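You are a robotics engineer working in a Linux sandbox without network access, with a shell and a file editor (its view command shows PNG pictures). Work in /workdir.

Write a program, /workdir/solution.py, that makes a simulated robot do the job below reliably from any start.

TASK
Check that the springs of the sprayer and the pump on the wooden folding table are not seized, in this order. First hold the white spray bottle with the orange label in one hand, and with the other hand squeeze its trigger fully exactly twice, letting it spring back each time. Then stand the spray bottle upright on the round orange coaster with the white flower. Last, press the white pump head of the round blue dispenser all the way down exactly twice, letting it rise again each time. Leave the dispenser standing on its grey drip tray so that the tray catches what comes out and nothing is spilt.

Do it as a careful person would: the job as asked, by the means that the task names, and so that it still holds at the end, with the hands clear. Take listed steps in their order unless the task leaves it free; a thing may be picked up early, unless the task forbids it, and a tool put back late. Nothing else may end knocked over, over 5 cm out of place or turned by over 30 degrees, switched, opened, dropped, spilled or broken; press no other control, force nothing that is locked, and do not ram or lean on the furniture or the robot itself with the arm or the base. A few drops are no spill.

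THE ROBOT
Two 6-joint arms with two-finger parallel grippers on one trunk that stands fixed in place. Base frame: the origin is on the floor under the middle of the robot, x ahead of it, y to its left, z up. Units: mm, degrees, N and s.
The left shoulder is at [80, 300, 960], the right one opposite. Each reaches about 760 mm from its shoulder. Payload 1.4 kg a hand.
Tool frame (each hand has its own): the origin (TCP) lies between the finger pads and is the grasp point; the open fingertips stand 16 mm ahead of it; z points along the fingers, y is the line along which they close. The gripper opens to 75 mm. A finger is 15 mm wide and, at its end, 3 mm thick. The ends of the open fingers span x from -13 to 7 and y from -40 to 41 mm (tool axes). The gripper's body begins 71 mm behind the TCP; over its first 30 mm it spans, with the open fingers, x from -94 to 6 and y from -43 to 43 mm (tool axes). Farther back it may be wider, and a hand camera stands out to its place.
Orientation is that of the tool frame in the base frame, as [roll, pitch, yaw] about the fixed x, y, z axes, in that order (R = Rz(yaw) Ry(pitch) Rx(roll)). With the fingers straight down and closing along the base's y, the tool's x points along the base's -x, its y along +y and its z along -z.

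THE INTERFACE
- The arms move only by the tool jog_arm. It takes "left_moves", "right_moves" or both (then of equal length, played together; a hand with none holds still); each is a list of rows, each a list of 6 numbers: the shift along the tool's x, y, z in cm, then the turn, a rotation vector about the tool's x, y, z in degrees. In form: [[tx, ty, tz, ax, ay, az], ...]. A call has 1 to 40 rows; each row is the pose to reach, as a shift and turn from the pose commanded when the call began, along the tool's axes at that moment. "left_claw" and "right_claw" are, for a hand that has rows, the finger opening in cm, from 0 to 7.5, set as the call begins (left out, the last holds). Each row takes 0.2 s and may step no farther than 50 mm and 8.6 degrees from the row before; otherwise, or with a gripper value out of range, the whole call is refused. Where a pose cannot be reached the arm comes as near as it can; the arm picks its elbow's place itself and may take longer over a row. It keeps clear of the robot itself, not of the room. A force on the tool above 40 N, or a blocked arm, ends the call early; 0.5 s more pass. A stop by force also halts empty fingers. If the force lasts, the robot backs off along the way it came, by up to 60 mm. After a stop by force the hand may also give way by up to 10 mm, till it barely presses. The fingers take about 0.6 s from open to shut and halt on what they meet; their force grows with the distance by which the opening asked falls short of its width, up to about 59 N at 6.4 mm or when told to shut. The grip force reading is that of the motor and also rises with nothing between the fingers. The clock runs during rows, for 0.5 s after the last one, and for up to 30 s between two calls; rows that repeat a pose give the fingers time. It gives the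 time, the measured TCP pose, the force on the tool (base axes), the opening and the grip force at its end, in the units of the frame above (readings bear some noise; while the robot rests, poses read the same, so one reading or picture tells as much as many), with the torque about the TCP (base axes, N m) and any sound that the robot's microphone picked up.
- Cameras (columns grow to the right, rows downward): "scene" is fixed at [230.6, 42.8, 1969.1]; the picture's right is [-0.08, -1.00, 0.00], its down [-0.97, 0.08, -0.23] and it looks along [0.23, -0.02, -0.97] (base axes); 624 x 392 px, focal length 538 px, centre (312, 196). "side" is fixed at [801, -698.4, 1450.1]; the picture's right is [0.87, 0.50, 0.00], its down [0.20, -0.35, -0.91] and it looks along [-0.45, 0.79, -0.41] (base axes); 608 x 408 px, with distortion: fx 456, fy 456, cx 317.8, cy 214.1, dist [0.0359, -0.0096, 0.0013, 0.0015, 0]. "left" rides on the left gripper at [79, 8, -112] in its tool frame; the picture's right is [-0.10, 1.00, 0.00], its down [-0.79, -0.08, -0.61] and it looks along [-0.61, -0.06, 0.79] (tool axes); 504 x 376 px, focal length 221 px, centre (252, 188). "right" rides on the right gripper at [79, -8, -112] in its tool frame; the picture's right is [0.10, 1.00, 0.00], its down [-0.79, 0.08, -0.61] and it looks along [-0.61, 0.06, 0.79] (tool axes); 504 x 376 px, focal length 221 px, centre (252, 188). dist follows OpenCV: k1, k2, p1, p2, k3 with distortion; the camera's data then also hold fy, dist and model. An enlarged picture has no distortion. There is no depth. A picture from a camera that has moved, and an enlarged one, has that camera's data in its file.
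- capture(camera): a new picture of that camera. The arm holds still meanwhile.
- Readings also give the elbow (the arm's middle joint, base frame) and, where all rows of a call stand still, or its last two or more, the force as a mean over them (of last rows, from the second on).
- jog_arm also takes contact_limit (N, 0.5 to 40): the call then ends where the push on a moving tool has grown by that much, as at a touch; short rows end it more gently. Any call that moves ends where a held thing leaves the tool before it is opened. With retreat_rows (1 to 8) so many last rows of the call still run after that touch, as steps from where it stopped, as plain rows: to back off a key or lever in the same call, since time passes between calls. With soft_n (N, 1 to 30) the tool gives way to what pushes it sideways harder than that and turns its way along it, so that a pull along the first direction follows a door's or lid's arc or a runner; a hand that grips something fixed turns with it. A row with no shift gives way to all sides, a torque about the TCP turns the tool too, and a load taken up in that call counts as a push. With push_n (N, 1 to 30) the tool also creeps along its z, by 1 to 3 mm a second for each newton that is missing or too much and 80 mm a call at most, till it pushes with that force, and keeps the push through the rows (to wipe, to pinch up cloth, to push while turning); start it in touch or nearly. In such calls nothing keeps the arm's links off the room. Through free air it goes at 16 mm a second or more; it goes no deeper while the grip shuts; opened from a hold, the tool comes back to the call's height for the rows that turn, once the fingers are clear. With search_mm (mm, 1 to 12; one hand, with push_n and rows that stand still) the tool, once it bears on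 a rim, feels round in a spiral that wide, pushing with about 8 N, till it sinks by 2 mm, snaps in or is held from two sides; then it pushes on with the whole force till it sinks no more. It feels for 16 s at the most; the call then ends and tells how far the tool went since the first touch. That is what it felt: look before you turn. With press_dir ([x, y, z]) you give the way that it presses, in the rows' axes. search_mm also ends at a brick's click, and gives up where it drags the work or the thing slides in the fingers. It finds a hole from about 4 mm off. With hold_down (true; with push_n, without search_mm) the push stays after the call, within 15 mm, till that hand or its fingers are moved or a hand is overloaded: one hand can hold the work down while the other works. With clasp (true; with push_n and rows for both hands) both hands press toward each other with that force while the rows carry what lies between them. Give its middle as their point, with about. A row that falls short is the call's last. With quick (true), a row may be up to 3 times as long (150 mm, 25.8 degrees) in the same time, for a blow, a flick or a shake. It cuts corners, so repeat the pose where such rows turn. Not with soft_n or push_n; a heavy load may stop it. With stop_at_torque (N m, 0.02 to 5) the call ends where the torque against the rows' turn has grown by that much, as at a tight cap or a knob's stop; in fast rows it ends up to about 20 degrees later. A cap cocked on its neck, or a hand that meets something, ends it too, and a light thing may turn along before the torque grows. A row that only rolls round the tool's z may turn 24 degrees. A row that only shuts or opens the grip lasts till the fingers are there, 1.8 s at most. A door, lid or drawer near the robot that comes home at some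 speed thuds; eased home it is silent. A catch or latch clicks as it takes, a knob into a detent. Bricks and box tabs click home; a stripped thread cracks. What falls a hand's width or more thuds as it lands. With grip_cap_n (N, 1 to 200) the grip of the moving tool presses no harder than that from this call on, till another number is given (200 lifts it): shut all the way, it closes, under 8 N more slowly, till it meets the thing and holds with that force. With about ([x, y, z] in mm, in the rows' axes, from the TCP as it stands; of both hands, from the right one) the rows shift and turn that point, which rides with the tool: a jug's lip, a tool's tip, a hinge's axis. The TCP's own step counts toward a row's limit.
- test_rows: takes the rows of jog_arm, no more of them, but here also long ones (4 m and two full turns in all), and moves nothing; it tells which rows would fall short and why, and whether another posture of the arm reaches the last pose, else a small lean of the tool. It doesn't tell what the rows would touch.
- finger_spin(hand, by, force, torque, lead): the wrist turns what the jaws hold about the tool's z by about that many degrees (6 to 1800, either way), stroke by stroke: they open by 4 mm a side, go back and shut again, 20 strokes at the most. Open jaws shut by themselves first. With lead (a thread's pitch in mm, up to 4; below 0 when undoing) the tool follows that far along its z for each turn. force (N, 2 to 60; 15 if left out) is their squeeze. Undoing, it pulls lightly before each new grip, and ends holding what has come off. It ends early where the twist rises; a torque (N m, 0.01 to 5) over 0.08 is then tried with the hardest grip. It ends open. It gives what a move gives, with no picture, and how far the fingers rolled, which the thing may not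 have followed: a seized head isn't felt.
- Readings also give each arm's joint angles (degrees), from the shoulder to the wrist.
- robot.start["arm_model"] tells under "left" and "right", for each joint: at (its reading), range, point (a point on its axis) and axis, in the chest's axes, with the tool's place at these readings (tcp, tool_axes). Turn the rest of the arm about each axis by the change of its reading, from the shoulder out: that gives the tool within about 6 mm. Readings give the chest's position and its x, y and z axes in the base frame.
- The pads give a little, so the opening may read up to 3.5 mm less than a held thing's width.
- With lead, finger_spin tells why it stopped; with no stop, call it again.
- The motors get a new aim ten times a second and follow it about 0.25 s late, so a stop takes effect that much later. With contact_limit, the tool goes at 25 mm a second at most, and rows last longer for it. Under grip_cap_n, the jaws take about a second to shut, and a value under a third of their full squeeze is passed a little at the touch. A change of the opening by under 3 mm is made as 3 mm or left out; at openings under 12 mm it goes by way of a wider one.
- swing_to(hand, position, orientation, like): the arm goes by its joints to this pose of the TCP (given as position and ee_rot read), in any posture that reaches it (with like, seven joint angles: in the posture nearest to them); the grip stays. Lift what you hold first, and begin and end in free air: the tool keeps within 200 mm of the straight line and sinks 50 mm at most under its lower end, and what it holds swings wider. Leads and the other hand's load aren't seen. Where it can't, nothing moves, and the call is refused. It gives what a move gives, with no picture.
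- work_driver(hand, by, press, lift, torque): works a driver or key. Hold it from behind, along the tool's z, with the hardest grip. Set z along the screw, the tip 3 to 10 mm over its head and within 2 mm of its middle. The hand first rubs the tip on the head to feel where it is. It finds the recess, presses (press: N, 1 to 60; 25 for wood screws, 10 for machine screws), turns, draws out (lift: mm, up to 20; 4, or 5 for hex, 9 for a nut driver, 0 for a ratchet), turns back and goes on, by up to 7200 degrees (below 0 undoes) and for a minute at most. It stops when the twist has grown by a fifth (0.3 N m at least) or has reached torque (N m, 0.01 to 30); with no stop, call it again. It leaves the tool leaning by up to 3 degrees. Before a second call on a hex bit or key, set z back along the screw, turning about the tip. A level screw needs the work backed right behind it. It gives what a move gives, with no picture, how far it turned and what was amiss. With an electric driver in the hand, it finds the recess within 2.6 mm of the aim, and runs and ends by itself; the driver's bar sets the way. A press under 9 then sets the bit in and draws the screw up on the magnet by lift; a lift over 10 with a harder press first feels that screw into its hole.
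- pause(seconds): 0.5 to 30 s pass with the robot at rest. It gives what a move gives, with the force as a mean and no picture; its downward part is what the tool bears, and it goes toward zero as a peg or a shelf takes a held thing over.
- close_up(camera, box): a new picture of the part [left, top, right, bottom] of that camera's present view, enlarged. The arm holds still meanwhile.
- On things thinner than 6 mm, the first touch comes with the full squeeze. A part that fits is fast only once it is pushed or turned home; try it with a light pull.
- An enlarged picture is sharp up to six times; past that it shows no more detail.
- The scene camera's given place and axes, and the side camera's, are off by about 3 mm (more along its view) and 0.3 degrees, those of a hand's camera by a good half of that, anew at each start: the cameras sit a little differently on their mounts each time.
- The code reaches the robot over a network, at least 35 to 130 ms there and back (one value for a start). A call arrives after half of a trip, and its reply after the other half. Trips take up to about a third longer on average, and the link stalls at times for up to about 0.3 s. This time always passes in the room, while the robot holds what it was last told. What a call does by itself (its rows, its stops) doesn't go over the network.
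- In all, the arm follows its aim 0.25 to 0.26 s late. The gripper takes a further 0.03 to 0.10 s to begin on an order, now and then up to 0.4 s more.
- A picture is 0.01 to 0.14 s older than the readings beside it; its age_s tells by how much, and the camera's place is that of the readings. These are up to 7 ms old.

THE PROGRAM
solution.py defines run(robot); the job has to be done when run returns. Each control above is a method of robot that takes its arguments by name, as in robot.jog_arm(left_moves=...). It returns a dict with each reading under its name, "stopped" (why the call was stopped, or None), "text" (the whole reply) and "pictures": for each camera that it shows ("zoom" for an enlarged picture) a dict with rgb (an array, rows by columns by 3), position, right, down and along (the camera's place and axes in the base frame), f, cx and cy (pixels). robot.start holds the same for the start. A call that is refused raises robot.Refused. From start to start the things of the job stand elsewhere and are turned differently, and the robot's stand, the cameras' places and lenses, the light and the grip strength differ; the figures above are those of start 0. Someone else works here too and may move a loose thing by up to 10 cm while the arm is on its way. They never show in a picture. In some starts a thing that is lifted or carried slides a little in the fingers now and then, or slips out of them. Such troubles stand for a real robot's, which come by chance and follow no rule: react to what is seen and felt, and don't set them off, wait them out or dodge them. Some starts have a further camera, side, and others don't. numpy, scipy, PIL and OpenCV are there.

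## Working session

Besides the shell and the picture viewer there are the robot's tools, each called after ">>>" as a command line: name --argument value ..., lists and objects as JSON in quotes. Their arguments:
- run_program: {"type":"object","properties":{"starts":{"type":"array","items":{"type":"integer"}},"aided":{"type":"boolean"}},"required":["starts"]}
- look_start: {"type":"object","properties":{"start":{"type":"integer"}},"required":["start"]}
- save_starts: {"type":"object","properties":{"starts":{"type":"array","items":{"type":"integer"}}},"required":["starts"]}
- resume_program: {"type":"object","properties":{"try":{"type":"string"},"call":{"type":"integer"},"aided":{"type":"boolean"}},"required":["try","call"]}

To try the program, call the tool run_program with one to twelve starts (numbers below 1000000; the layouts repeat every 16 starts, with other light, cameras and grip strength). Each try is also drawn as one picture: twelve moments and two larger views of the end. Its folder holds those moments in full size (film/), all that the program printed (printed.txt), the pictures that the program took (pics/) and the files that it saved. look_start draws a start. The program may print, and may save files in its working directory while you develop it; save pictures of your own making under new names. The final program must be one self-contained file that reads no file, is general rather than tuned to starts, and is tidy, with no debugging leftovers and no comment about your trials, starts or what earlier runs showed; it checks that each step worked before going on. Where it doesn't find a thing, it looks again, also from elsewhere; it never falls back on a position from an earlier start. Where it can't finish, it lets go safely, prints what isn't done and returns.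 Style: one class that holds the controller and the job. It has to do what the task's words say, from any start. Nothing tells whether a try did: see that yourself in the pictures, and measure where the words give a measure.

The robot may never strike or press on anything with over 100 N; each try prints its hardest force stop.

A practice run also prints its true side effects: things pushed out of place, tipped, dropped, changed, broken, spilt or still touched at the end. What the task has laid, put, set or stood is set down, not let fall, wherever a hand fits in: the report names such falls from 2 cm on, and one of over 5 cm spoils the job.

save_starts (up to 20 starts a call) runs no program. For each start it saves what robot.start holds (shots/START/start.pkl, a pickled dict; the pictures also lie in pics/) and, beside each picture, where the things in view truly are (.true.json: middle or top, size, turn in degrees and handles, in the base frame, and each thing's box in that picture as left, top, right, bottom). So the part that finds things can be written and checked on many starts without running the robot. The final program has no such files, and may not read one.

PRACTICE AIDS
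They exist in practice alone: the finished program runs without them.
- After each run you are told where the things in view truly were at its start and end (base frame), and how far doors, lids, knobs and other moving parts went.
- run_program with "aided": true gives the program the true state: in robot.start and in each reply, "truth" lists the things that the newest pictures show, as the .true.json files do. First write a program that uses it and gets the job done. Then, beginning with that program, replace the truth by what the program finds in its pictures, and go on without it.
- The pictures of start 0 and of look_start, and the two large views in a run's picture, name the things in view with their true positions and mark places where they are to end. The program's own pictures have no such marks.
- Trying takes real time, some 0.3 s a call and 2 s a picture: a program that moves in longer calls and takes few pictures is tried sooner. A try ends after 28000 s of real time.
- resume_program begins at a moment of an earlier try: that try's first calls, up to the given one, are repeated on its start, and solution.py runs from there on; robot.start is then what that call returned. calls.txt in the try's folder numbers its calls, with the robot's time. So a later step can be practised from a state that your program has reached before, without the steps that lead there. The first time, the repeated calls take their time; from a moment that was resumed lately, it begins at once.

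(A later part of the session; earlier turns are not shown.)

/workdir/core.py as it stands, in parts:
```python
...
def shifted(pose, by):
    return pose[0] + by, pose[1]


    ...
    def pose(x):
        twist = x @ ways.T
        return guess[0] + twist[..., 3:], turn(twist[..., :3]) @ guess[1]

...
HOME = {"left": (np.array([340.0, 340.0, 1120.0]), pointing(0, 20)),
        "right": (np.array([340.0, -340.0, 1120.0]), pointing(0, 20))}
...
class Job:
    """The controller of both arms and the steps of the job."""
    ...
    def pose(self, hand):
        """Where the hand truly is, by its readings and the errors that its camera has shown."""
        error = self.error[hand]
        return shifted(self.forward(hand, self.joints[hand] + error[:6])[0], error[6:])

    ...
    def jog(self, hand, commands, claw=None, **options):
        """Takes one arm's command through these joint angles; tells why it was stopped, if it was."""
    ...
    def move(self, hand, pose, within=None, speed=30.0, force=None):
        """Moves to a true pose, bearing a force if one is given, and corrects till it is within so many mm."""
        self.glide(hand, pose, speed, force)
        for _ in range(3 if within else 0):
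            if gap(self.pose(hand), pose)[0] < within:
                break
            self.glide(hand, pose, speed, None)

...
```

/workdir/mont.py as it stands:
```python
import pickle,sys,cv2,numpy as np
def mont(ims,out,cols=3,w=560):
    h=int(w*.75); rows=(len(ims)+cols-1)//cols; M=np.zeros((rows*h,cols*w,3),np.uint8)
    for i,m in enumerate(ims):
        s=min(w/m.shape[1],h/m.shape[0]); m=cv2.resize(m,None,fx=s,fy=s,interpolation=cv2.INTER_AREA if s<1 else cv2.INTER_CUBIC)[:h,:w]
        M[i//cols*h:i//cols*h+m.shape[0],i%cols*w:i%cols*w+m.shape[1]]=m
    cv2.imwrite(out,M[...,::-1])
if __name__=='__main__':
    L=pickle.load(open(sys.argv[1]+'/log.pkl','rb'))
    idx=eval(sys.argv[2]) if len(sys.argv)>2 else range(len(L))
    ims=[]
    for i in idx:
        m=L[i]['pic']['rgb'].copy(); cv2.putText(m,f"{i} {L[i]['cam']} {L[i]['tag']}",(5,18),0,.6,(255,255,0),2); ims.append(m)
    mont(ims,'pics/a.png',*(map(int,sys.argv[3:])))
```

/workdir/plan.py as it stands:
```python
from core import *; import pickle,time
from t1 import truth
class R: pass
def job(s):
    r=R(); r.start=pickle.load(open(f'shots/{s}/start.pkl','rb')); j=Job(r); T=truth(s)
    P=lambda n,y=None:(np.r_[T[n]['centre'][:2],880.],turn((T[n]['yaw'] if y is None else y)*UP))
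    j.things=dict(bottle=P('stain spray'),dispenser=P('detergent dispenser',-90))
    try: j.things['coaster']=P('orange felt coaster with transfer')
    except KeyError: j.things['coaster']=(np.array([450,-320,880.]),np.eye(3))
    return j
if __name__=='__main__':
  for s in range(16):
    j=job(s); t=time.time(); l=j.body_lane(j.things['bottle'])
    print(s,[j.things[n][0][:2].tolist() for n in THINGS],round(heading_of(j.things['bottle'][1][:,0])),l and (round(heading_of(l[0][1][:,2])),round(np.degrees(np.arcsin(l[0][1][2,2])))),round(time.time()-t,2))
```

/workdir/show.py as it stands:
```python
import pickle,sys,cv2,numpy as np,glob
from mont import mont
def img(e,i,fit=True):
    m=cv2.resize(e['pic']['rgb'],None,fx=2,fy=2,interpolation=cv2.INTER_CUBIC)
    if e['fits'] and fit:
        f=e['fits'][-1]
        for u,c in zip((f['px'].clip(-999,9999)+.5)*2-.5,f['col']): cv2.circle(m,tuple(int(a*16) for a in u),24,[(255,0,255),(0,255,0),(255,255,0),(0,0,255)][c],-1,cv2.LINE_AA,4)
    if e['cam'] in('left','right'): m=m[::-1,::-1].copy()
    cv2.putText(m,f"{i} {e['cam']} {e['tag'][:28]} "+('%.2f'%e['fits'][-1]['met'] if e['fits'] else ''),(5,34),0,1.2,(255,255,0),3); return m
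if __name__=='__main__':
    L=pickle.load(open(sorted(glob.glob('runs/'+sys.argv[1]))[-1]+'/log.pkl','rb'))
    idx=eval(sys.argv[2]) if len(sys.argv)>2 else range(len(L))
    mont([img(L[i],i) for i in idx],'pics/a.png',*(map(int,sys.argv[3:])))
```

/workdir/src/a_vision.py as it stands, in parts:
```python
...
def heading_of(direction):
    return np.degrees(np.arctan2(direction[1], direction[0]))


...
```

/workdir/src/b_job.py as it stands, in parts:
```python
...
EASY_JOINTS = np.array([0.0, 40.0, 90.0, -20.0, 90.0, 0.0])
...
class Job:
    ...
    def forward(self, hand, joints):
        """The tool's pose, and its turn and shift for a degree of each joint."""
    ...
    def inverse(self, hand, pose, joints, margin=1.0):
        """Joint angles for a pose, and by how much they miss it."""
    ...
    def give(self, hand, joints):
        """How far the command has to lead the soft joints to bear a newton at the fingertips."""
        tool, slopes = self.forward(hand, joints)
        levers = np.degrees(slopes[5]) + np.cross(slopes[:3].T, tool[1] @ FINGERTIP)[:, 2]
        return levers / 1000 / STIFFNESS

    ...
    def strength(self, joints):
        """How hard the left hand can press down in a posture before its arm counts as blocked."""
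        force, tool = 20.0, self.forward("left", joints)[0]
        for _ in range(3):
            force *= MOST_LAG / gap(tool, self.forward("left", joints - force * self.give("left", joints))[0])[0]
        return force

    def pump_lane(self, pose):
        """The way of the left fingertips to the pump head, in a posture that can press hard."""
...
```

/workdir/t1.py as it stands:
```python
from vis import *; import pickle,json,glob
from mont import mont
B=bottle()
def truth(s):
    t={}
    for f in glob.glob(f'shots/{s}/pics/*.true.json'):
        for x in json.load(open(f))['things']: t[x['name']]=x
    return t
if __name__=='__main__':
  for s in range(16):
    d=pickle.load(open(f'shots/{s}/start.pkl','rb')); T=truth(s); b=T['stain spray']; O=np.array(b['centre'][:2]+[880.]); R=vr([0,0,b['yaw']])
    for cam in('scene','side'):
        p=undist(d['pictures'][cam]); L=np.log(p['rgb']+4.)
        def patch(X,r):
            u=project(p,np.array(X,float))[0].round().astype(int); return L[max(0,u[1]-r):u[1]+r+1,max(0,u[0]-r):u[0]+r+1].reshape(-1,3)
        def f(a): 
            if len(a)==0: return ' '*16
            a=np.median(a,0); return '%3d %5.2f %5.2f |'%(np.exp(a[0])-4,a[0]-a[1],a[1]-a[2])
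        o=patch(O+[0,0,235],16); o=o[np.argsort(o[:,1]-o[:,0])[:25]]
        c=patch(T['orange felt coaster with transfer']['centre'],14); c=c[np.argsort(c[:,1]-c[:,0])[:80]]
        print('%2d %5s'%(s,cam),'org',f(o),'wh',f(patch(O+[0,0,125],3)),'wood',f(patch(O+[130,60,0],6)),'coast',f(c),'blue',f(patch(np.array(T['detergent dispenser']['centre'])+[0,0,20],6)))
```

```bash
cd /workdir && cut -c1-150 runs/013_start6/dev.txt | awk 'NR>30' | grep -v "^ *TRUE stain spray \[" 
```

```text
      fit#11 look_in_hand met 0.78 d [0.7, -0.2, -2.1] [0.7, -1.7, -0.5] |x| 1.2
 28  30.2 R present_bottle<work_trigger [594.6, -69.9, 965.5] h74 t28.2 b7.4 F [4, 1, -7] w 56.6 34.6  
 29  30.9 R present_bottle<work_trigger [594.4, -69.4, 951.3] h75 t28.5 b7.5 F [-16, -2, -10] w 56.6 34.6  
      fit#12 look_in_hand met 0.80 d [-0.1, -0.9, 0.8] [-0.2, 0.4, -0.1] |x| 0.5
 31  32.7 L fingers<work_trigger [338.1, 339.7, 1123.0] h0 t19.6 b0.1 F [0, -2, 1] w 75.1 0.1  
 32  35.6 L travel<work_trigger [471.0, -37.7, 1113.2] h-16 t6.7 b0.1 F [-3, 5, -2] w 75.1 0.0  
      fit#13 sight met 0.95 d [-0.4, -1.6, -9.4] [-2.3, 1.0, 0.8] |x| 1.6
      fit#13 sight met 0.94 d [0.1, 0.2, 0.1] [-0.1, 0.0, 0.0] |x| 0.1
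 34  37.5 L work_trigger [546.2, -63.3, 1103.6] h-16 t5.8 b-0.5 F [-8, 6, -2] w 75.1 0.2  
 35  38.2 L work_trigger [547.8, -62.8, 1097.1] h-16 t7.1 b-0.1 F [-5, 3, -1] w 75.1 0.1  
      fit#14 sight met 0.87 d [2.5, -1.8, 1.7] [0.1, -0.2, -0.0] |x| 1.1
      fit#14 trigger_pull met 0.38 d [-11.9, -41.4, -13.3] [-9.9, 2.8, 0.1] |x| 1.0
      PULL -0.3 true -0.0
 37  39.3 L work_trigger [548.6, -63.9, 1099.0] h-16 t6.4 b-0.2 F [-4, 4, -1] w 75.1 0.0  
 38  40.5 L work_trigger [587.9, -75.5, 1097.9] h-16 t6.4 b-0.5 F [-7, 6, -1] w 75.1 0.0  
 39  43.2 L fingers<work_trigger [588.6, -73.2, 1093.6] h-16 t7.6 b0.5 F [-5, 4, 0] w 42.2 36.0  
        TRUE stain spray trigger 20.0
 40  45.0 L fingers<work_trigger [588.2, -76.4, 1096.1] h-17 t7.0 b0.1 F [-2, 1, 0] w 75.1 0.0  
        TRUE stain spray trigger -0.0
 41  46.1 L work_trigger [550.1, -66.1, 1094.1] h-15 t6.7 b0.0 F [7, -5, 2] w 75.1 0.1  
      fit#15 sight met 0.85 d [3.8, -6.7, 2.0] [-1.5, -0.1, 0.2] |x| 2.4
      fit#15 trigger_pull met 0.35 d [-13.1, -45.6, -14.7] [-10.9, 3.1, 0.1] |x| 1.1
      PULL -1.4 true -0.0
 43  47.2 L work_trigger [547.6, -63.7, 1098.0] h-16 t6.6 b0.0 F [2, -2, -3] w 75.1 0.1  
 44  48.4 L work_trigger [585.2, -72.5, 1108.8] h-16 t6.0 b0.1 F [-8, 5, -3] w 75.1 0.0  
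 45  49.2 L work_trigger [589.9, -75.9, 1103.3] h-16 t5.9 b-0.1 F [2, -3, 2] w 75.1 0.1  
 46  50.0 L work_trigger [590.0, -74.2, 1098.3] h-16 t6.5 b-0.1 F [1, -2, 1] w 75.1 0.0  
 47  52.4 L fingers<work_trigger [591.4, -70.6, 1096.7] h-15 t6.8 b0.1 F [2, -1, 1] w 48.8 31.1  
        TRUE stain spray trigger 20.0
 48  54.1 L fingers<work_trigger [590.6, -73.3, 1096.0] h-16 t6.8 b0.0 F [3, -2, 2] w 74.7 0.0  
        TRUE stain spray trigger -0.0
 49  55.3 L work_trigger [548.4, -64.8, 1091.7] h-16 t7.2 b0.1 F [6, -4, 2] w 74.7 0.1  
      fit#16 sight met 0.79 d [4.4, -4.2, 0.7] [-2.0, 0.1, 0.6] |x| 3.2
      fit#16 trigger_pull met 0.32 d [-14.3, -49.8, -16.0] [-12.0, 3.4, 0.1] |x| 1.2
      PULL -2.4 true -0.0
 51  56.8 L work_trigger [472.3, -40.6, 1116.7] h-16 t6.1 b-0.2 F [5, -5, 2] w 74.7 0.1  
 52  59.6 L travel<work_trigger [336.9, 339.1, 1111.7] h0 t20.6 b-0.2 F [1, -1, -4] w 74.7 0.0  
 53  63.6 R stand_bottle [515.3, -243.9, 952.3] h6 t28.3 b7.9 F [6, 1, -6] w 56.6 34.9  
      fit#17 look_in_hand met 0.77 d [-2.0, -0.0, -0.0] [-0.3, 2.4, -0.2] |x| 0.7
      fit#17 sight met 0.59 d [8.3, -1.8, 2.5] [0.6, -1.0, -0.4] |x| 0.8
      fit#17 sight met 0.56 d [0.4, 0.1, -0.1] [0.0, -0.0, 0.0] |x| 0.2
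 55  65.0 R stand_bottle [539.0, -242.4, 956.0] h6 t24.8 b7.5 F [-6, 0, -8] w 56.6 34.5  
 56  65.7 R stand_bottle [543.1, -244.5, 949.4] h6 t25.9 b7.6 F [-5, 0, -8] w 56.6 34.8  
 57  66.7 R set_down<stand_bottle [543.2, -243.0, 942.4] h6 t25.3 b7.7 F [1, 0, -4] w 56.6 34.7  
 58  67.7 R set_down<stand_bottle [543.0, -245.1, 940.9] h6 t25.0 b4.4 F [3, 1, -2] w 56.6 35.0  
 59  68.4 R set_down<stand_bottle [542.6, -244.8, 939.7] h6 t25.2 b1.9 F [-2, -1, -2] w 56.6 34.9  
 60  69.2 R set_down<stand_bottle [542.0, -243.5, 938.8] h6 t25.4 b-0.3 F [-4, -1, -1] w 56.6 35.0  
 61  69.9 R set_down<stand_bottle [541.9, -243.0, 938.9] h6 t25.4 b0.0 F [-4, -1, -2] w 56.6 35.1  
 62  71.7 R fingers<set_down [542.0, -243.2, 938.9] h6 t25.4 b0.0 F [-1, 0, 0] w 74.7 0.2  
 63  73.2 R withdraw<set_down [449.3, -251.0, 934.9] h6 t26.3 b0.4 F [6, -1, 0] w 74.7 0.1  
 64  75.1 R travel<stand_bottle [337.2, -343.1, 1123.0] h-0 t19.3 b0.2 F [0, 3, -4] w 74.7 0.0  
      fit#18 measure met 0.88 d [6.6, -1.6, 0.0] [0.0, 0.0, 0.3] |x| 0.9
      fit#19 measure met 0.90 d [0.2, -1.1, 0.0] [0.0, 0.0, 0.0] |x| 0.1
      fit#20 measure met 0.83 d [-0.0, 0.1, 0.0] [0.0, 0.0, -0.0] |x| 0.0
 68  79.7 L fingers<work_pump [335.9, 338.1, 1113.2] h-0 t20.6 b0.1 F [-1, -2, -3] w 0.0 14.3  
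 69  81.9 L travel<work_pump [482.5, 249.0, 1137.5] h-49 t29.8 b0.2 F [-8, -2, -6] w 0.0 14.0  
      fit#21 measure met 0.83 d [0.0, -0.0, 0.0] [0.0, 0.0, -0.0] |x| 0.0
      fit#22 sight met 0.95 d [-1.9, 0.5, -15.2] [2.9, -0.3, -2.2] |x| 2.1
      fit#22 sight met 0.95 d [-0.1, -0.6, 0.3] [0.1, -0.0, -0.1] |x| 0.3
 72  83.8 L reach_for<work_pump [522.9, 199.1, 1118.6] h-50 t29.9 b-0.0 F [0, 1, 0] w 0.0 13.7  
      fit#23 sight met 0.97 d [2.1, 3.4, 2.7] [0.3, -0.4, 0.1] |x| 1.0
 74  84.8 L reach_for<work_pump [523.4, 197.6, 1118.3] h-50 t30.4 b0.4 F [0, 0, -4] w 0.0 14.4  
 75  86.4 L reach_for<work_pump [552.1, 157.9, 1116.3] h-50 t29.3 b-0.1 F [-9, 1, -6] w 0.0 14.4  
 76  87.1 L reach_for<work_pump [552.7, 160.8, 1111.4] h-50 t30.0 b-0.1 F [-1, 0, 0] w 0.0 13.7  
 77  87.9 L reach_for<work_pump [554.3, 158.6, 1108.1] h-50 t30.2 b0.0 F [-5, 1, -3] w 0.0 13.7  
      fit#24 sight met 0.82 d [-0.4, 2.9, 1.1] [-0.2, 0.2, 0.5] |x| 0.9
      fit#24 pump_depth met 0.80 d [0.1, 0.2, 7.9] [0.0, 0.0, -0.4] |x| 1.1
      DEPTH 1.1 true -0.0 b0.0 most 28.4
 79  88.9 L work_pump [554.4, 158.2, 1111.6] h-50 t30.2 b0.6 F [-4, 0, -2] w 0.0 14.1  
 80  89.9 L work_pump [556.1, 159.7, 1094.2] h-50 t30.2 b-3.6 F [7, 0, 8] w 0.0 13.7  
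        TRUE detergent pump 4.6
      fit#25 sight met 0.86 d [-0.3, 1.9, -0.6] [-0.0, 0.1, 0.2] |x| 0.4
      fit#25 pump_depth met 0.85 d [-0.1, 0.1, 2.9] [0.0, 0.0, -0.1] |x| 0.4
      DEPTH 6.1 true 4.6 b-3.6 most 27.9
 82  91.1 L work_pump [556.6, 159.0, 1088.8] h-50 t29.6 b-8.4 F [5, -2, 10] w 0.0 13.8  
        TRUE detergent pump 9.0
      fit#26 sight met 0.78 d [-0.1, 1.6, -1.2] [0.2, 0.0, 0.1] |x| 0.4
      fit#26 pump_depth met 0.69 d [-0.0, 0.1, -2.0] [0.0, 0.0, -0.2] |x| 0.3
      DEPTH 11.0 true 9.0 b-8.4 most 27.4
 84  92.5 L work_pump [554.4, 158.5, 1083.5] h-50 t29.6 b-12.6 F [-4, -1, 9] w 0.0 14.1  
        TRUE detergent pump 12.8
      fit#27 sight met 0.71 d [-2.9, -0.4, -2.3] [-0.0, 0.5, -0.0] |x| 0.5
      fit#27 pump_depth met 0.70 d [0.1, 0.1, -5.9] [0.0, 0.0, -0.2] |x| 0.8
      DEPTH 14.9 true 12.8 b-12.6 most 27.4
 86  93.7 L work_pump [555.6, 160.1, 1080.1] h-50 t30.0 b-15.9 F [1, 0, 16] w 0.0 13.8  
        TRUE detergent pump 17.4
      fit#28 sight met 0.80 d [-0.8, -0.0, -1.3] [-0.0, 0.2, 0.0] |x| 0.2
      fit#28 pump_depth met 0.72 d [0.0, 0.1, -10.5] [0.0, 0.0, 0.0] |x| 1.3
      DEPTH 19.5 true 17.4 b-15.9 most 27.7
 88  95.9 L work_pump [552.2, 159.3, 1112.3] h-50 t29.8 b0.1 F [-7, 0, -4] w 0.0 14.3  
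        TRUE detergent pump -0.0
      fit#29 sight met 0.82 d [3.8, -1.8, 5.2] [-0.1, -0.7, -0.1] |x| 0.8
      fit#29 pump_depth met 0.86 d [0.1, 0.2, 8.0] [0.0, 0.0, -0.6] |x| 1.2
      DEPTH 1.0 true -0.0 b0.1 most 28.9
 90  97.0 L work_pump [555.1, 159.5, 1110.3] h-50 t29.9 b-0.2 F [-2, 1, 0] w 0.0 14.1  
 91  97.9 L work_pump [554.4, 158.6, 1094.7] h-50 t29.6 b-4.5 F [7, 0, 8] w 0.0 14.2  
        TRUE detergent pump 4.2
      fit#30 sight met 0.81 d [0.0, -1.4, -0.3] [-0.1, 0.1, -0.1] |x| 0.3
      fit#30 pump_depth met 0.68 d [-0.1, 0.1, 2.9] [0.0, 0.0, -0.4] |x| 0.6
      DEPTH 6.1 true 4.2 b-4.5 most 27.8
 93  99.3 L work_pump [554.1, 159.2, 1088.3] h-49 t29.6 b-8.7 F [-5, 0, 5] w 0.0 13.9  
        TRUE detergent pump 9.0
      fit#31 sight met 0.82 d [-1.3, 0.8, -2.1] [0.1, 0.2, 0.0] |x| 0.4
      fit#31 pump_depth met 0.72 d [-0.2, -0.0, -2.0] [0.0, 0.0, -0.2] |x| 0.4
      DEPTH 11.0 true 9.1 b-8.7 most 27.4
 95 100.5 L work_pump [557.3, 160.6, 1083.6] h-49 t29.3 b-12.9 F [2, -2, 13] w 0.0 14.6  
        TRUE detergent pump 13.7
      fit#32 sight met 0.77 d [-1.8, 1.8, -1.5] [0.0, 0.3, 0.2] |x| 0.5
      fit#32 pump_depth met 0.72 d [-0.1, 0.0, -6.8] [0.0, 0.0, -0.3] |x| 0.9
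      DEPTH 15.8 true 13.7 b-12.9 most 27.1
 97 101.8 L work_pump [555.0, 159.3, 1079.6] h-50 t29.7 b-16.5 F [-2, 0, 15] w 0.0 14.2  
        TRUE detergent pump 17.9
      fit#33 sight met 0.80 d [-0.6, 0.6, -1.5] [0.0, 0.2, 0.1] |x| 0.2
      fit#33 pump_depth met 0.74 d [0.0, -0.0, -9.6] [0.0, 0.0, -0.1] |x| 1.2
      DEPTH 18.6 true 17.9 b-16.5 most 27.5
 99 104.2 L work_pump [552.7, 159.2, 1108.9] h-50 t30.0 b-0.2 F [3, 0, 1] w 0.0 14.2  
        TRUE detergent pump -0.0
      fit#34 sight met 0.85 d [3.9, -1.5, 6.0] [-0.2, -0.8, -0.0] |x| 0.9
      fit#34 pump_depth met 0.86 d [-0.1, 0.1, 7.7] [0.0, 0.0, -0.6] |x| 1.1
      DEPTH 1.3 true -0.0 b-0.2 most 28.9
101 105.8 L work_pump [483.1, 247.9, 1130.5] h-50 t30.3 b-0.0 F [1, -1, 0] w 0.0 13.8  
102 108.0 L travel<work_pump [338.4, 342.0, 1122.7] h0 t19.4 b-0.2 F [1, -2, 2] w 0.0 14.3  
cpu 10.537718753
```

View /workdir/runs/013_start6/film.png

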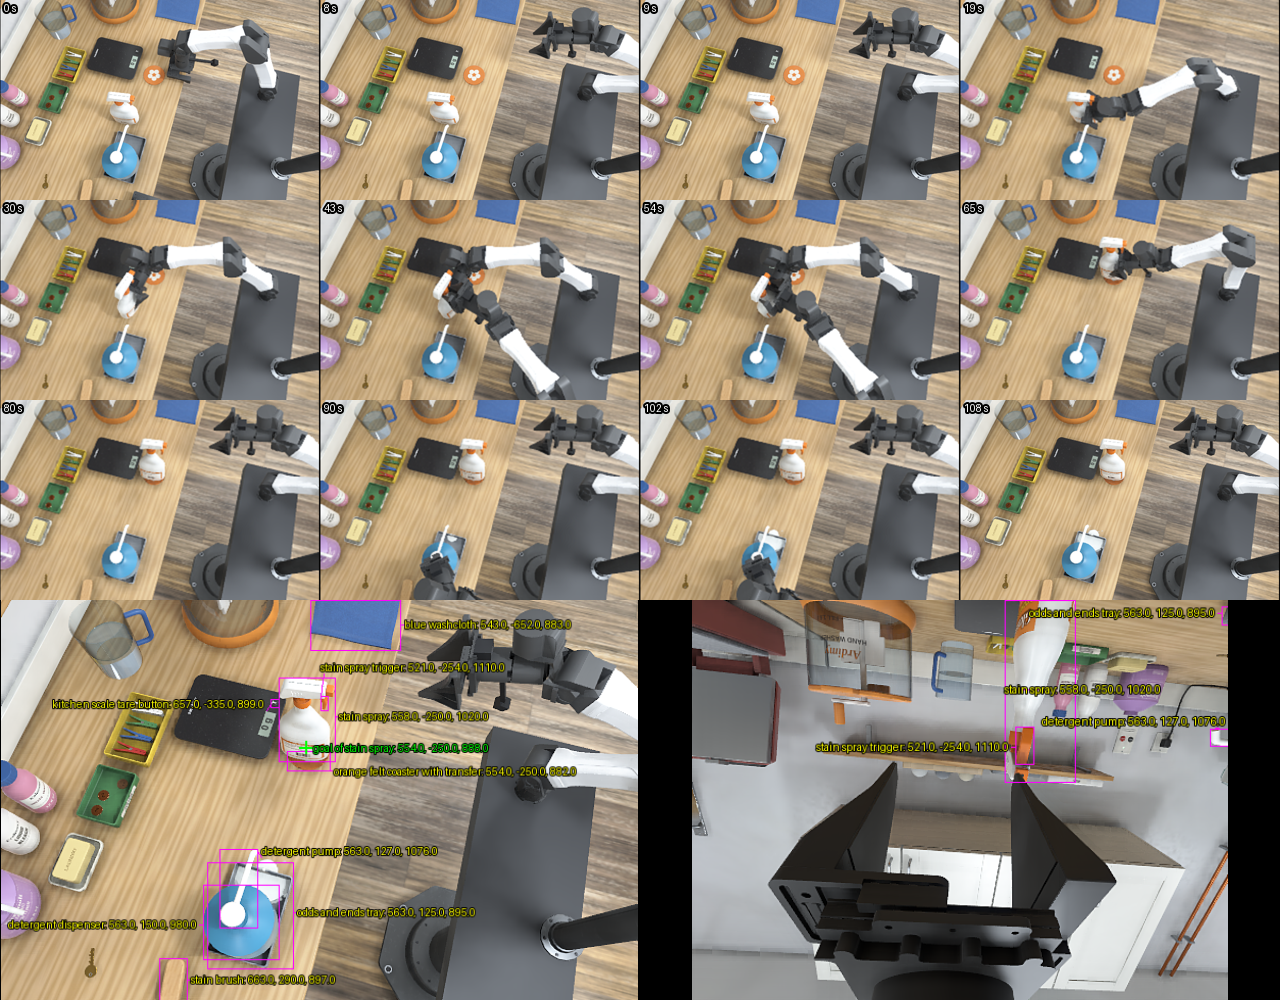

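```bash
cd /workdir && for s in 4 8; do cut -c1-150 runs/013_start$s/dev.txt | grep -v "^ *TRUE stain spray \[" | awk '/work_pump/{f=1} f' | grep -v '^  File\|^    [a-z~]' | tail -42; echo; done; python - <<'E'
import pickle
from show import *
ims=[]
for s,idx in ((4,(-3,-2,-1)),(8,(-3,-2,-1))):
    L=pickle.load(open(f'runs/013_start{s}/log.pkl','rb'))
    for i in idx:
        e=dict(L[i]); e['fits']=[f for f in e['fits'] if f['kind']!=3]
        ims.append(img(e,len(L)+i))
mont(ims,'pics/a.png',3,620)
E
```

```text
      fit#29 sight met 0.80 d [-2.3, -0.3, -4.2] [-0.0, 0.5, -0.1] |x| 0.6
      fit#29 pump_depth met 0.80 d [0.1, 0.2, -9.0] [0.0, 0.0, 0.6] |x| 1.3
      DEPTH 18.0 true 18.0 b-19.8 most 26.4
 94  94.2 L work_pump [611.9, 239.5, 1113.2] h-51 t21.7 b0.4 F [-11, -2, -6] w 0.0 45.9  
        TRUE detergent pump -0.0
      fit#30 sight met 0.65 d [6.8, -1.5, 13.3] [0.3, -1.9, -0.4] |x| 1.9
      fit#30 pump_depth met 0.91 d [0.2, 0.0, 8.4] [0.0, 0.0, 0.5] |x| 1.2
      DEPTH 0.6 true -0.0 b0.4 most 27.1
 96  95.2 L work_pump [615.0, 241.6, 1097.9] h-50 t22.5 b0.2 F [7, 2, 3] w 0.0 45.5  
 97  96.0 L work_pump [612.2, 241.1, 1107.6] h-50 t22.4 b0.9 F [3, 1, -1] w 0.0 46.3  
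 98  96.9 L work_pump [613.2, 239.3, 1091.1] h-50 t22.0 b-4.1 F [-4, -1, 2] w 0.0 45.8  
        TRUE detergent pump 4.2
      fit#31 sight met 0.68 d [-1.7, -2.5, -1.5] [-0.2, 0.5, -0.1] |x| 0.7
      fit#31 pump_depth met 0.80 d [0.0, 0.2, 4.3] [0.0, 0.0, 0.4] |x| 0.7
      DEPTH 4.7 true 4.2 b-4.1 most 26.2
100  98.2 L work_pump [612.1, 241.0, 1085.6] h-50 t22.4 b-7.6 F [1, 0, 9] w 0.0 45.7  
        TRUE detergent pump 8.9
      fit#32 sight met 0.72 d [-1.3, 0.7, -3.2] [-0.0, 0.5, 0.2] |x| 0.6
      fit#32 pump_depth met 0.91 d [0.0, 0.3, 0.6] [0.0, 0.0, 0.2] |x| 0.5
      DEPTH 8.4 true 8.8 b-7.6 most 26.3
102  99.4 L work_pump [609.8, 240.1, 1082.0] h-50 t22.1 b-12.2 F [3, 0, 14] w 0.0 45.6  
        TRUE detergent pump 12.9
      fit#33 sight met 0.79 d [-1.8, 1.1, -2.2] [0.0, 0.4, 0.2] |x| 0.5
      fit#33 pump_depth met 0.87 d [0.0, 0.3, -3.8] [0.0, 0.0, 0.2] |x| 0.7
      DEPTH 12.8 true 13.0 b-12.2 most 26.4
104 100.8 L work_pump [611.0, 239.9, 1076.6] h-50 t22.1 b-16.2 F [-4, -1, 14] w 0.0 46.4  
        TRUE detergent pump 17.6
      fit#34 sight met 0.79 d [-0.4, 1.1, -2.7] [0.0, 0.2, 0.1] |x| 0.4
      fit#34 pump_depth met 0.80 d [0.0, 0.2, -8.5] [0.0, 0.0, 0.3] |x| 1.2
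      DEPTH 17.5 true 17.5 b-16.2 most 26.3
106 102.0 L work_pump [611.1, 241.3, 1074.8] h-50 t22.3 b-19.9 F [-4, -3, 18] w 0.0 45.4  
      fit#35 sight met 0.81 d [-1.9, 1.9, -4.1] [-0.0, 0.4, 0.1] |x| 0.7
      fit#35 pump_depth met 0.77 d [0.1, 0.3, -9.1] [0.0, 0.0, 0.5] |x| 1.3
      DEPTH 18.1 true 18.0 b-19.9 most 26.4
108 104.5 L work_pump [611.7, 239.1, 1117.7] h-50 t21.0 b-0.8 F [-6, -1, -2] w 0.0 45.5  
        TRUE detergent pump -0.0
      fit#36 sight met 0.29 d [-3.8, -9.3, 5.1] [-0.3, -0.2, -0.9] |x| 1.7
Traceback (most recent call last):
RuntimeError: the left hand does not see what it is going to

cpu 10.916606668

 97 113.1 L fingers<work_pump [335.1, 339.6, 1116.5] h0 t20.5 b0.6 F [0, 1, -1] w 0.0 31.3  
 98 115.3 L travel<work_pump [636.5, 338.0, 1133.9] h-50 t7.4 b-0.7 F [-12, -4, -6] w 0.0 31.0  
      fit#26 measure met 0.84 d [0.0, 0.0, 0.0] [0.0, 0.0, -0.0] |x| 0.0
      fit#27 sight met 0.26 d [-0.1, 21.7, 9.4] [0.2, -2.1, -0.7] |x| 2.0
      fit#27 sight met 0.65 d [-5.9, -15.6, -12.6] [-0.3, 1.5, -0.9] |x| 2.6
101 117.2 L reach_for<work_pump [676.7, 277.8, 1115.1] h-51 t8.1 b-0.9 F [-10, -2, -3] w 0.0 31.2  
102 118.0 L reach_for<work_pump [679.5, 283.0, 1115.7] h-50 t8.1 b-0.3 F [-4, -1, -1] w 0.0 30.9  
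      fit#28 sight met 0.59 d [6.7, -3.6, 3.3] [0.3, -0.4, 0.5] |x| 2.5
104 119.0 L reach_for<work_pump [680.2, 287.2, 1118.6] h-50 t7.8 b0.1 F [-10, -2, -4] w 0.0 30.6  
105 120.0 L reach_for<work_pump [679.6, 280.5, 1098.3] h-50 t8.9 b0.2 F [-10, -2, -5] w 0.0 30.8  
106 120.8 L reach_for<work_pump [678.6, 283.8, 1118.2] h-50 t8.0 b0.6 F [3, 0, -1] w 0.0 31.2  
107 122.1 L reach_for<work_pump [707.4, 245.6, 1116.9] h-50 t7.3 b-3.0 F [-7, 0, -2] w 0.0 31.3  
108 122.9 L reach_for<work_pump [708.3, 244.5, 1102.6] h-50 t8.0 b-6.7 F [1, 2, 2] w 0.0 30.5  
109 123.9 L reach_for<work_pump [705.4, 244.5, 1095.5] h-50 t8.1 b-13.4 F [14, 2, 3] w 0.0 30.7  
110 124.8 L reach_for<work_pump [681.9, 241.4, 1088.9] h-50 t8.4 b-25.3 F [14, 1, 2] w 0.0 31.6  
      fit#29 sight met 0.88 d [-1.7, -4.3, 1.0] [-0.2, 0.1, -0.4] |x| 0.7
      fit#29 pump_depth met 0.78 d [0.0, 0.2, 7.2] [0.0, 0.0, 1.1] |x| 1.5
      DEPTH 1.8 true -0.0 b-25.3 most 22.0
112 126.2 L work_pump [604.5, 231.3, 1048.9] h-50 t8.1 b-50.4 F [10, 2, 1] w 0.0 31.0  
113 128.7 L work_pump [332.5, 196.0, 898.6] h-51 t9.5 b-129.0 F [2, 0, 2] w 0.0 31.7  
114 129.4 L work_pump [315.9, 193.0, 885.6] h-52 t11.0 b-213.4 F [1, 0, 0] w 0.0 31.1  
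115 130.2 L work_pump [309.3, 191.5, 881.6] h-52 t12.1 b-300.9 F [2, 0, -1] w 0.0 31.4  
116 131.1 L work_pump [304.6, 189.2, 879.3] h-54 t12.3 b-233.0 F [0, 1, 4] w 0.0 30.7  
117 137.0 L work_pump [385.6, 146.3, 1393.2] h-49 t6.1 b-44.0 F [-2, 3, -3] w 0.0 30.6  
118 137.8 L work_pump [386.3, 146.2, 1392.6] h-49 t6.2 b26.3 F [0, 0, -1] w 0.0 30.7  
      fit#30 sight met 0.00 d [0.0, 0.0, 0.0] [0.0, 0.0, 0.0] |x| 0.0
Traceback (most recent call last):
RuntimeError: the left hand does not see what it is going to

cpu 11.459020883
```

View /workdir/pics/a.png

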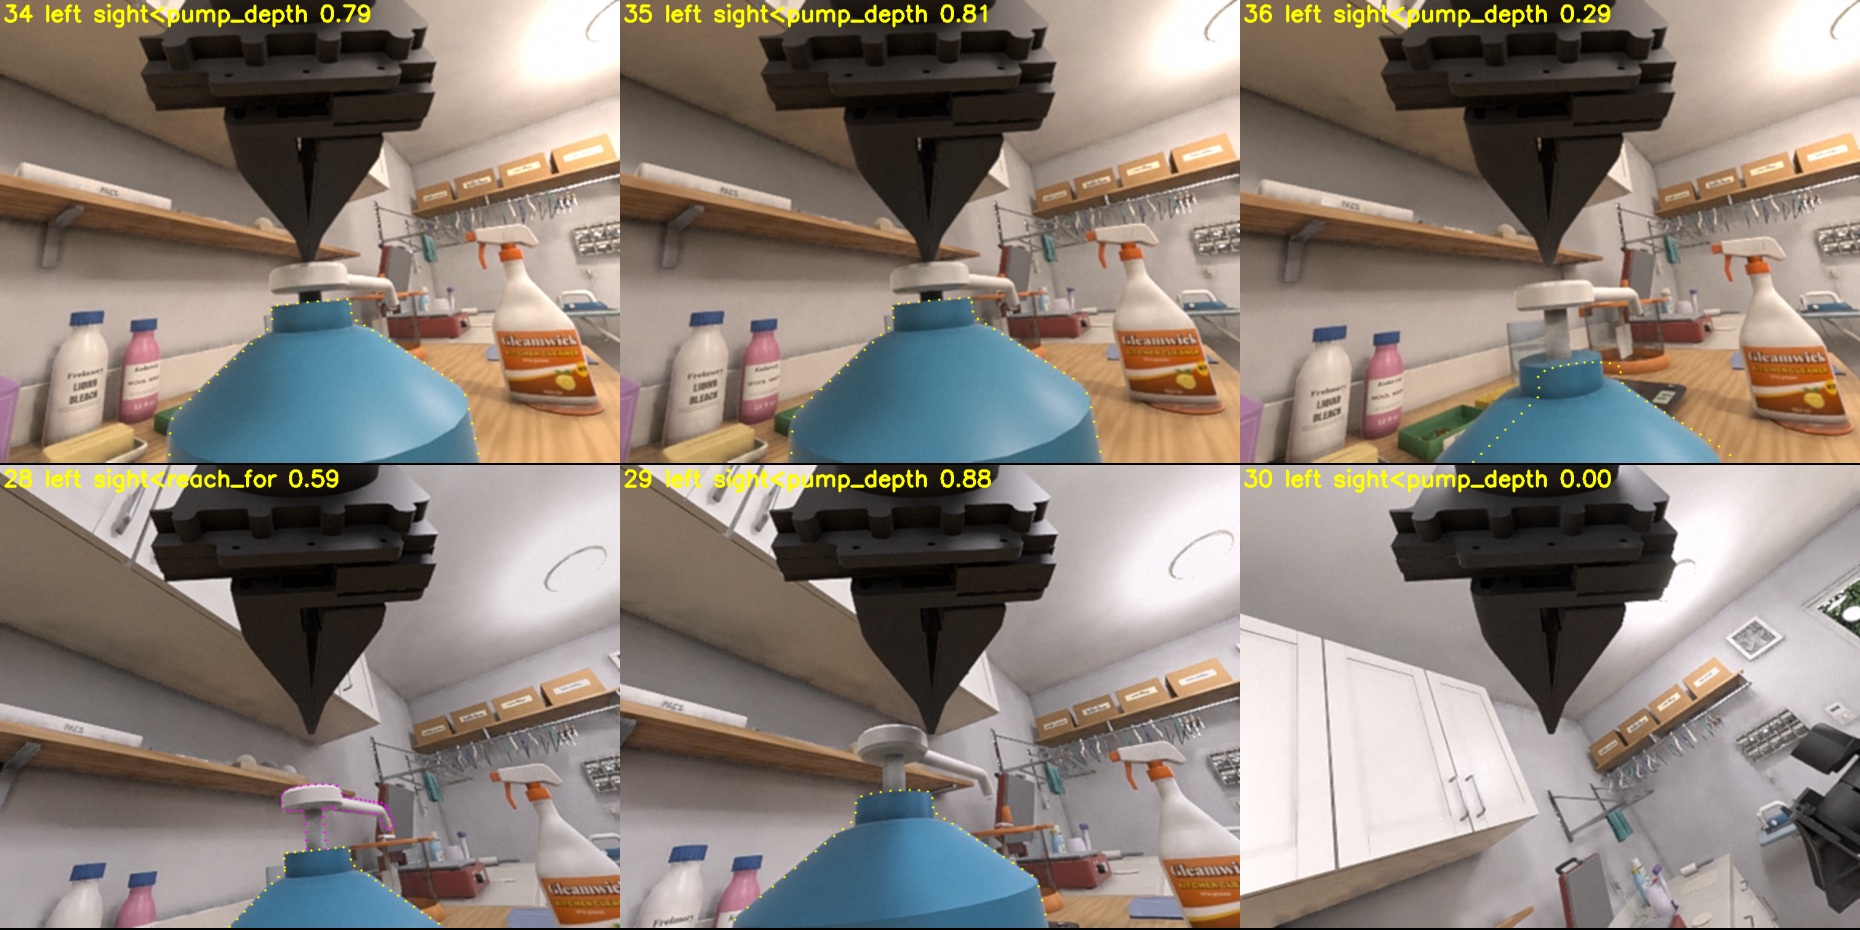

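```bash
cd /workdir && python - <<'E'
import pickle,numpy as np
from plan import *
np.set_printoptions(precision=1,suppress=True,linewidth=150)
L=pickle.load(open('runs/013_start8/log.pkl','rb'))
for e in L[-5:]: print(e['tag'],e['joints']['left'],e['error']['left'],e['read']['left'][0])
j=job(8); print(j.arms['left']['range'].T); print(j.arms['left']['points'])
q=L[-2]['joints']['left']
for d in range(100,185,10):
    q[2]=d; t,S=j.forward('left',q); w=j.arms['left']; 
    print(d, np.linalg.svd(np.diag([3.5]*3+[1]*3)@S)[1][-1].round(3))
E
sed -n '105,114p' runs/013_start8/calls.txt | cut -c1-420
```

```text
measure<find [-18.5  38.7  52.   17.3  23.5 -21.3] [-0.1 -0.7  1.2  0.8 -0.4  2.3  0.   0.   0. ] [ 642.4  340.2 1136.8]
sight<reach_for [-18.5  38.7  52.   17.3  23.5 -21.3] [-0.1 -0.7  1.2  0.8 -0.4  2.3  0.   0.   0. ] [ 642.4  340.2 1136.8]
sight<reach_for [-12.7  47.6  42.2  16.5  26.8 -18.4] [ 0.7 -1.   0.9  0.8  2.   3.5  2.5 -4.9  1.2] [ 679.6  294.2 1113.7]
sight<pump_depth [ -7.5  44.8  53.1   6.1  32.6 -15.7] [ 0.2 -1.   1.2  1.1  1.   3.3 -0.  -3.3  0.4] [ 687.2  247.1 1090.6]
sight<pump_depth [ 10.4  11.6  18.4  66.7  50.1 -28.3] [-0.1 -0.9  1.2  1.   1.2  3.2  0.  -3.1  0.1] [ 389.8  147.  1397.9]
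[[-148.  -88.    2.  -88.    2. -118.]
 [ 173.  118.  175.   88.  178.  118.]]
[[  59.9  299.9  919.3]
 [  79.9  300.   960.2]
 [ 198.5  300.6 1196.1]
 [ 440.6  301.9 1125.3]
 [ 480.2  302.1 1051.4]
 [ 440.8  301.6 1016. ]]
100 0.885
110 0.904
120 0.914
130 0.912
140 0.89
150 0.832
160 0.706
170 0.474
180 0.148
105 120.0 s jog_arm
106 120.8 s jog_arm
107 122.1 s jog_arm
108 122.9 s jog_arm
109 123.9 s jog_arm
110 124.8 s jog_arm
111 124.8 s capture
112 126.2 s jog_arm
113 128.7 s jog_arm
114 129.4 s jog_arm
```

```bash
cd /workdir && python - <<'E'
import pickle,numpy as np
from plan import *
np.set_printoptions(precision=1,suppress=True,linewidth=150)
L=pickle.load(open('runs/013_start8/log.pkl','rb'))
j=job(8)
q=L[-3]['joints']['left'].copy()
for d in range(0,100,6):
    q[2]=d; t,S=j.forward('left',q)
    print(d, np.linalg.svd(np.diag([3.5]*3+[1]*3)@S)[1][-1].round(3), round(np.linalg.det(S),3))
for s in range(16):
    j=job(s); j.things['bottle']=(j.things['coaster'][0],np.eye(3)); l=j.pump_lane(j.things['dispenser'])
    q=j.inverse('left',l[2],EASY_JOINTS)[0]; g=j.give('left',q); st=j.strength(q)
    print(s,round(heading_of(l[0][1][:,2])),round(np.degrees(np.arcsin(l[0][1][2,2]))),q,round(st,1),q-st*g)
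E
grep -n "" runs/013_start8/dev.txt | grep -A14 " 97 113" | cut -c1-160
```

```text
0 0.322 16.04
6 0.176 9.621
12 0.038 2.285
18 0.088 -5.765
24 0.201 -14.295
30 0.3 -23.048
36 0.385 -31.758
42 0.457 -40.154
48 0.518 -47.976
54 0.569 -54.984
60 0.611 -60.964
66 0.647 -65.741
72 0.678 -69.183
78 0.704 -71.208
84 0.726 -71.782
90 0.745 -70.927
96 0.761 -68.715
0 -40 -30 [  0.6  19.3  69.2  38.3  56.6 -22.4] 27.7 [  0.6  29.   77.2  63.7  64.5 -22.4]
1 -60 -22 [  0.6  42.3  37.6  48.6  37.  -32.4] 27.8 [  0.6  53.   44.8  69.8  49.7 -32.4]
2 -60 -8 [  3.   44.4  49.7  10.4  33.8 -12.1] 22.2 [  3.   53.9  56.3  31.4  38.4 -12.1]
3 -60 -22 [  3.7  41.3  39.8  44.9  39.5 -29.3] 26.6 [  3.7  51.8  47.   66.6  50.6 -29.3]
4 -50 -22 [ -5.1  33.3  53.6  38.4  40.5 -28.2] 26.9 [ -5.1  43.5  61.   60.8  51.3 -28.2]
5 -40 -30 [  2.3  16.4  73.1  36.5  58.  -21.1] 27.6 [  2.3  26.   81.2  62.3  65.5 -21.1]
6 -50 -30 [  6.8  22.9  63.7  41.7  53.6 -25.2] 28.4 [  6.8  33.   71.7  66.6  62.7 -25.2]
7 -40 -30 [  2.4  11.3  79.7  35.1  58.1 -21. ] 28.4 [  2.4  20.6  88.   61.7  65.7 -21. ]
8 -40 -8 [-5.4 46.1 47.7  7.5 45.1 -8. ] 18.9 [-5.4 54.6 53.7 28.5 47.7 -8. ]
9 -40 -30 [ -2.2  19.7  68.2  40.   54.4 -24.4] 28.5 [ -2.2  29.7  76.4  65.3  63.2 -24.4]
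10 -50 -22 [ -1.8  20.8  72.5  29.8  43.2 -25.5] 27.4 [ -1.8  30.5  80.4  53.9  53.2 -25.5]
11 -50 -22 [ -6.6  34.2  51.8  40.3  39.3 -29.6] 27.4 [ -6.6  44.5  59.3  62.5  50.8 -29.6]
12 -50 -30 [  6.4  30.3  52.7  45.6  53.4 -25.4] 27.6 [  6.4  40.6  60.4  69.7  62.2 -25.4]
13 -60 -8 [ -2.2  44.8  48.4  13.6  28.8 -14.8] 24.0 [ -2.2  54.8  55.3  34.3  34.8 -14.8]
14 -50 -30 [  6.6  26.6  58.4  43.5  53.5 -25.3] 28.0 [  6.6  36.8  66.2  68.   62.4 -25.3]
15 -50 -30 [  6.4  30.9  51.7  46.   53.3 -25.5] 27.5 [  6.4  41.2  59.3  70.   62.2 -25.5]
130: 97 113.1 L fingers<work_pump [335.1, 339.6, 1116.5] h0 t20.5 b0.6 F [0, 1, -1] w 0.0 31.3  
131: 98 115.3 L travel<work_pump [636.5, 338.0, 1133.9] h-50 t7.4 b-0.7 F [-12, -4, -6] w 0.0 31.0  
132:      fit#26 measure met 0.84 d [0.0, 0.0, 0.0] [0.0, 0.0, -0.0] |x| 0.0
133:      fit#27 sight met 0.26 d [-0.1, 21.7, 9.4] [0.2, -2.1, -0.7] |x| 2.0
134:      fit#27 sight met 0.65 d [-5.9, -15.6, -12.6] [-0.3, 1.5, -0.9] |x| 2.6
135:101 117.2 L reach_for<work_pump [676.7, 277.8, 1115.1] h-51 t8.1 b-0.9 F [-10, -2, -3] w 0.0 31.2  
136:102 118.0 L reach_for<work_pump [679.5, 283.0, 1115.7] h-50 t8.1 b-0.3 F [-4, -1, -1] w 0.0 30.9  
137:      fit#28 sight met 0.59 d [6.7, -3.6, 3.3] [0.3, -0.4, 0.5] |x| 2.5
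138:104 119.0 L reach_for<work_pump [680.2, 287.2, 1118.6] h-50 t7.8 b0.1 F [-10, -2, -4] w 0.0 30.6  
139:105 120.0 L reach_for<work_pump [679.6, 280.5, 1098.3] h-50 t8.9 b0.2 F [-10, -2, -5] w 0.0 30.8  
140:106 120.8 L reach_for<work_pump [678.6, 283.8, 1118.2] h-50 t8.0 b0.6 F [3, 0, -1] w 0.0 31.2  
141:107 122.1 L reach_for<work_pump [707.4, 245.6, 1116.9] h-50 t7.3 b-3.0 F [-7, 0, -2] w 0.0 31.3  
142:108 122.9 L reach_for<work_pump [708.3, 244.5, 1102.6] h-50 t8.0 b-6.7 F [1, 2, 2] w 0.0 30.5  
143:109 123.9 L reach_for<work_pump [705.4, 244.5, 1095.5] h-50 t8.1 b-13.4 F [14, 2, 3] w 0.0 30.7  
144:110 124.8 L reach_for<work_pump [681.9, 241.4, 1088.9] h-50 t8.4 b-25.3 F [14, 1, 2] w 0.0 31.6  
```

```bash
cd /workdir && cat core.py > solution.py && cat >> solution.py <<'E'

def run(robot):
    j = Job(robot); np.set_printoptions(precision=1, suppress=True, linewidth=150)
    h = 'left'
    j.move(h, shifted(j.pose(h), (-10, 0, 110)), speed=40); j.move(h, HOME[h], speed=45)
    for q in ([0, 20, 60, 0, 60, 0], [-8, 35, 50, 0, 30, -15]):
        q = np.array(q, float)
        j.move(h, j.forward(h, q)[0])
        for q3 in (45, 40, 35, 30, 25, 20, 25, 30, 40, 50):
            c = j.command[h].copy(); c[2] = q3
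            j.jog(h, list(np.linspace(j.command[h], c, 4)[1:]))
            print(q3, j.joints[h] - c, j.joints[h][2].round(1), [l[:200] for l in j.state['text'].split('\n') if not l.startswith(('left_', 'right_', 'time', 'chest'))][:3])
E
```

```text
(no output)
```

>>> run_program --starts '[8]' --aided true

```text
start 8: the program ran to its end; ended at 32 s after 24 calls; force stops 0; side effects: none; picture: runs/014_start8/film.png
truly, at the start (base frame, mm): stain spray middle [638.0, 5.0, 1015.0], turned 135.0 degrees; stain spray trigger middle [663.0, -21.0, 1105.0], turned to -0.0 degrees (shut 0.0, open 20.0); orange felt coaster with transfer middle [585.0, -251.0, 882.0], turned -31.0 degrees; detergent pump middle [720.0, 217.0, 1076.0], slid to -0.0 (shut 0.0, open 18.0); blue washcloth middle [643.0, -502.0, 883.0], its own corners [[536.0, -405.0, 883.0], [544.0, -603.0, 883.0], [743.0, -595.0, 884.0], [735.0, -398.0, 884.0]], 100% lying open; odds and ends tray middle [720.0, 215.0, 895.0], turned 90.0 degrees; detergent dispenser middle [720.0, 240.0, 980.0], turned 0.0 degrees; spare pacs drawer middle [747.0, -420.0, 750.0], slid to 0.0 (shut 0.0, open 336.0); stain kit drawer middle [747.0, 460.0, 750.0], slid to 0.0 (shut 0.0, open 336.0); kitchen scale tare button middle [814.0, -245.0, 899.0], slid to -0.0 (shut 0.0, open 2.0); stain brush middle [820.0, 380.0, 897.0], turned -80.0 degrees
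truly, at the end (base frame, mm): stain spray middle [638.0, 5.0, 1015.0], turned 135.0 degrees; stain spray trigger middle [663.0, -21.0, 1105.0], turned to -0.0 degrees (shut 0.0, open 20.0); orange felt coaster with transfer middle [585.0, -251.0, 882.0], turned -31.0 degrees; detergent pump middle [720.0, 217.0, 1076.0], slid to -0.0 (shut 0.0, open 18.0); detergent dispenser middle [720.0, 240.0, 980.0], turned 0.0 degrees; blue washcloth middle [643.0, -502.0, 883.0], its own corners [[536.0, -405.0, 883.0], [544.0, -603.0, 883.0], [743.0, -595.0, 884.0], [735.0, -398.0, 884.0]], 100% lying open; odds and ends tray middle [720.0, 215.0, 895.0], turned 90.0 degrees; spare pacs drawer middle [747.0, -420.0, 750.0], slid to 0.0 (shut 0.0, open 336.0); stain brush middle [820.0, 380.0, 897.0], turned -80.0 degrees; kitchen scale tare button middle [814.0, -245.0, 899.0], slid to -0.0 (shut 0.0, open 2.0)
truly, parts that move: stain spray trigger turns from 0 (shut) to 20 (open) degrees: -0 at the start, -0 to -0 on the way, -0 at the end; detergent pump slides from 0 (shut) to 18 (open) mm: -0 at the start, -0 to -0 on the way, -0 at the end; spare pacs drawer slides from 0 (shut) to 336 (open) mm: 0 at the start, 0 to 0 on the way, 0 at the end; stain kit drawer slides from 0 (shut) to 336 (open) mm: 0 at the start, 0 to 0 on the way, 0 at the end; kitchen scale tare button slides from 0 (shut) to 2 (open) mm: -0 at the start, -0 to -0 on the way, -0 at the end
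45 [-0.1 -0.   0.3  0.2  0.3 -0.3] 45.3 ["left joints allow a turn about the tool's z of: [110.0, -110.0]"]
40 [-0.1  0.4 -0.3  0.6  0.1 -0. ] 39.7 ["left joints allow a turn about the tool's z of: [110.0, -110.0]"]
35 [ 0.   0.7 -1.3  1.   0.1 -0.2] 33.7 ["left joints allow a turn about the tool's z of: [110.0, -30.0]"]
30 [ 0.   0.9 -1.8  1.  -0.  -0.1] 28.2 ["left joints allow a turn about the tool's z of: [110.0, -10.0]"]
25 [ 0.1  3.  -6.4  3.5 -0.1 -0.1] 18.6 ["left joints allow a turn about the tool's z of: [110.0, 0.0]"]
20 [ 0.1  1.  -1.9  1.  -0.1 -0.3] 18.1 ["left joints allow a turn about the tool's z of: [110.0, 0.0]"]
25 [-0.1 -0.2  1.  -0.6 -0.  -0.1] 26.0 ["left joints allow a turn about the tool's z of: [110.0, -10.0]"]
30 [ 0.  -0.4  0.1 -0.3  0.  -0.2] 30.1 ["left joints allow a turn about the tool's z of: [110.0, -20.0]"]
40 [-0.  -0.4  0.4 -0.5  0.  -0.1] 40.4 ["left joints allow a turn about the tool's z of: [110.0, -110.0]"]
50 [-0.1  0.1 -0.8 -0.1 -0.3 -0.1] 49.2 ["left joints allow a turn about the tool's z of: [110.0, -110.0]"]
45 [ 0.1 -0.4  0.6  0.2  0.2  0. ] 45.6 ["left joints allow a turn about the tool's z of: [100.0, -30.0]"]
40 [ 0.2 -0.4  0.8 -0.3  0.4 -0.1] 40.8 ["left joints allow a turn about the tool's z of: [100.0, -20.0]"]
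35 [ 0.2  0.  -0.   0.1  0.2  0. ] 35.0 ["left joints allow a turn about the tool's z of: [100.0, -10.0]"]
30 [ 0.2  0.4  0.2  0.9  0.2 -0.3] 30.2 ["left joints allow a turn about the tool's z of: [100.0, 0.0]"]
25 [ 0.2 -0.3  1.6 -0.3  0.2 -0.3] 26.6 ["left joints allow a turn about the tool's z of: [100.0, 0.0]"]
20 [ 0.3  0.8 -3.   1.7  0.3 -0.4] 17.0 ["left joints allow a turn about the tool's z of: [100.0, 0.0]"]
25 [ 0.2 -0.3  0.6 -0.   0.2 -0.2] 25.6 ["left joints allow a turn about the tool's z of: [100.0, 0.0]"]
30 [ 0.3  0.4 -1.2  0.9  0.1 -0.2] 28.8 ["left joints allow a turn about the tool's z of: [100.0, 0.0]"]
40 [ 0.1 -0.3  0.1 -0.  -0.1 -0. ] 40.1 ["left joints allow a turn about the tool's z of: [100.0, -20.0]"]
50 [ 0.1 -0.1 -0.8 -0.3 -0.2  0.2] 49.2 ["left joints allow a turn about the tool's z of: [100.0, -60.0]"]
```

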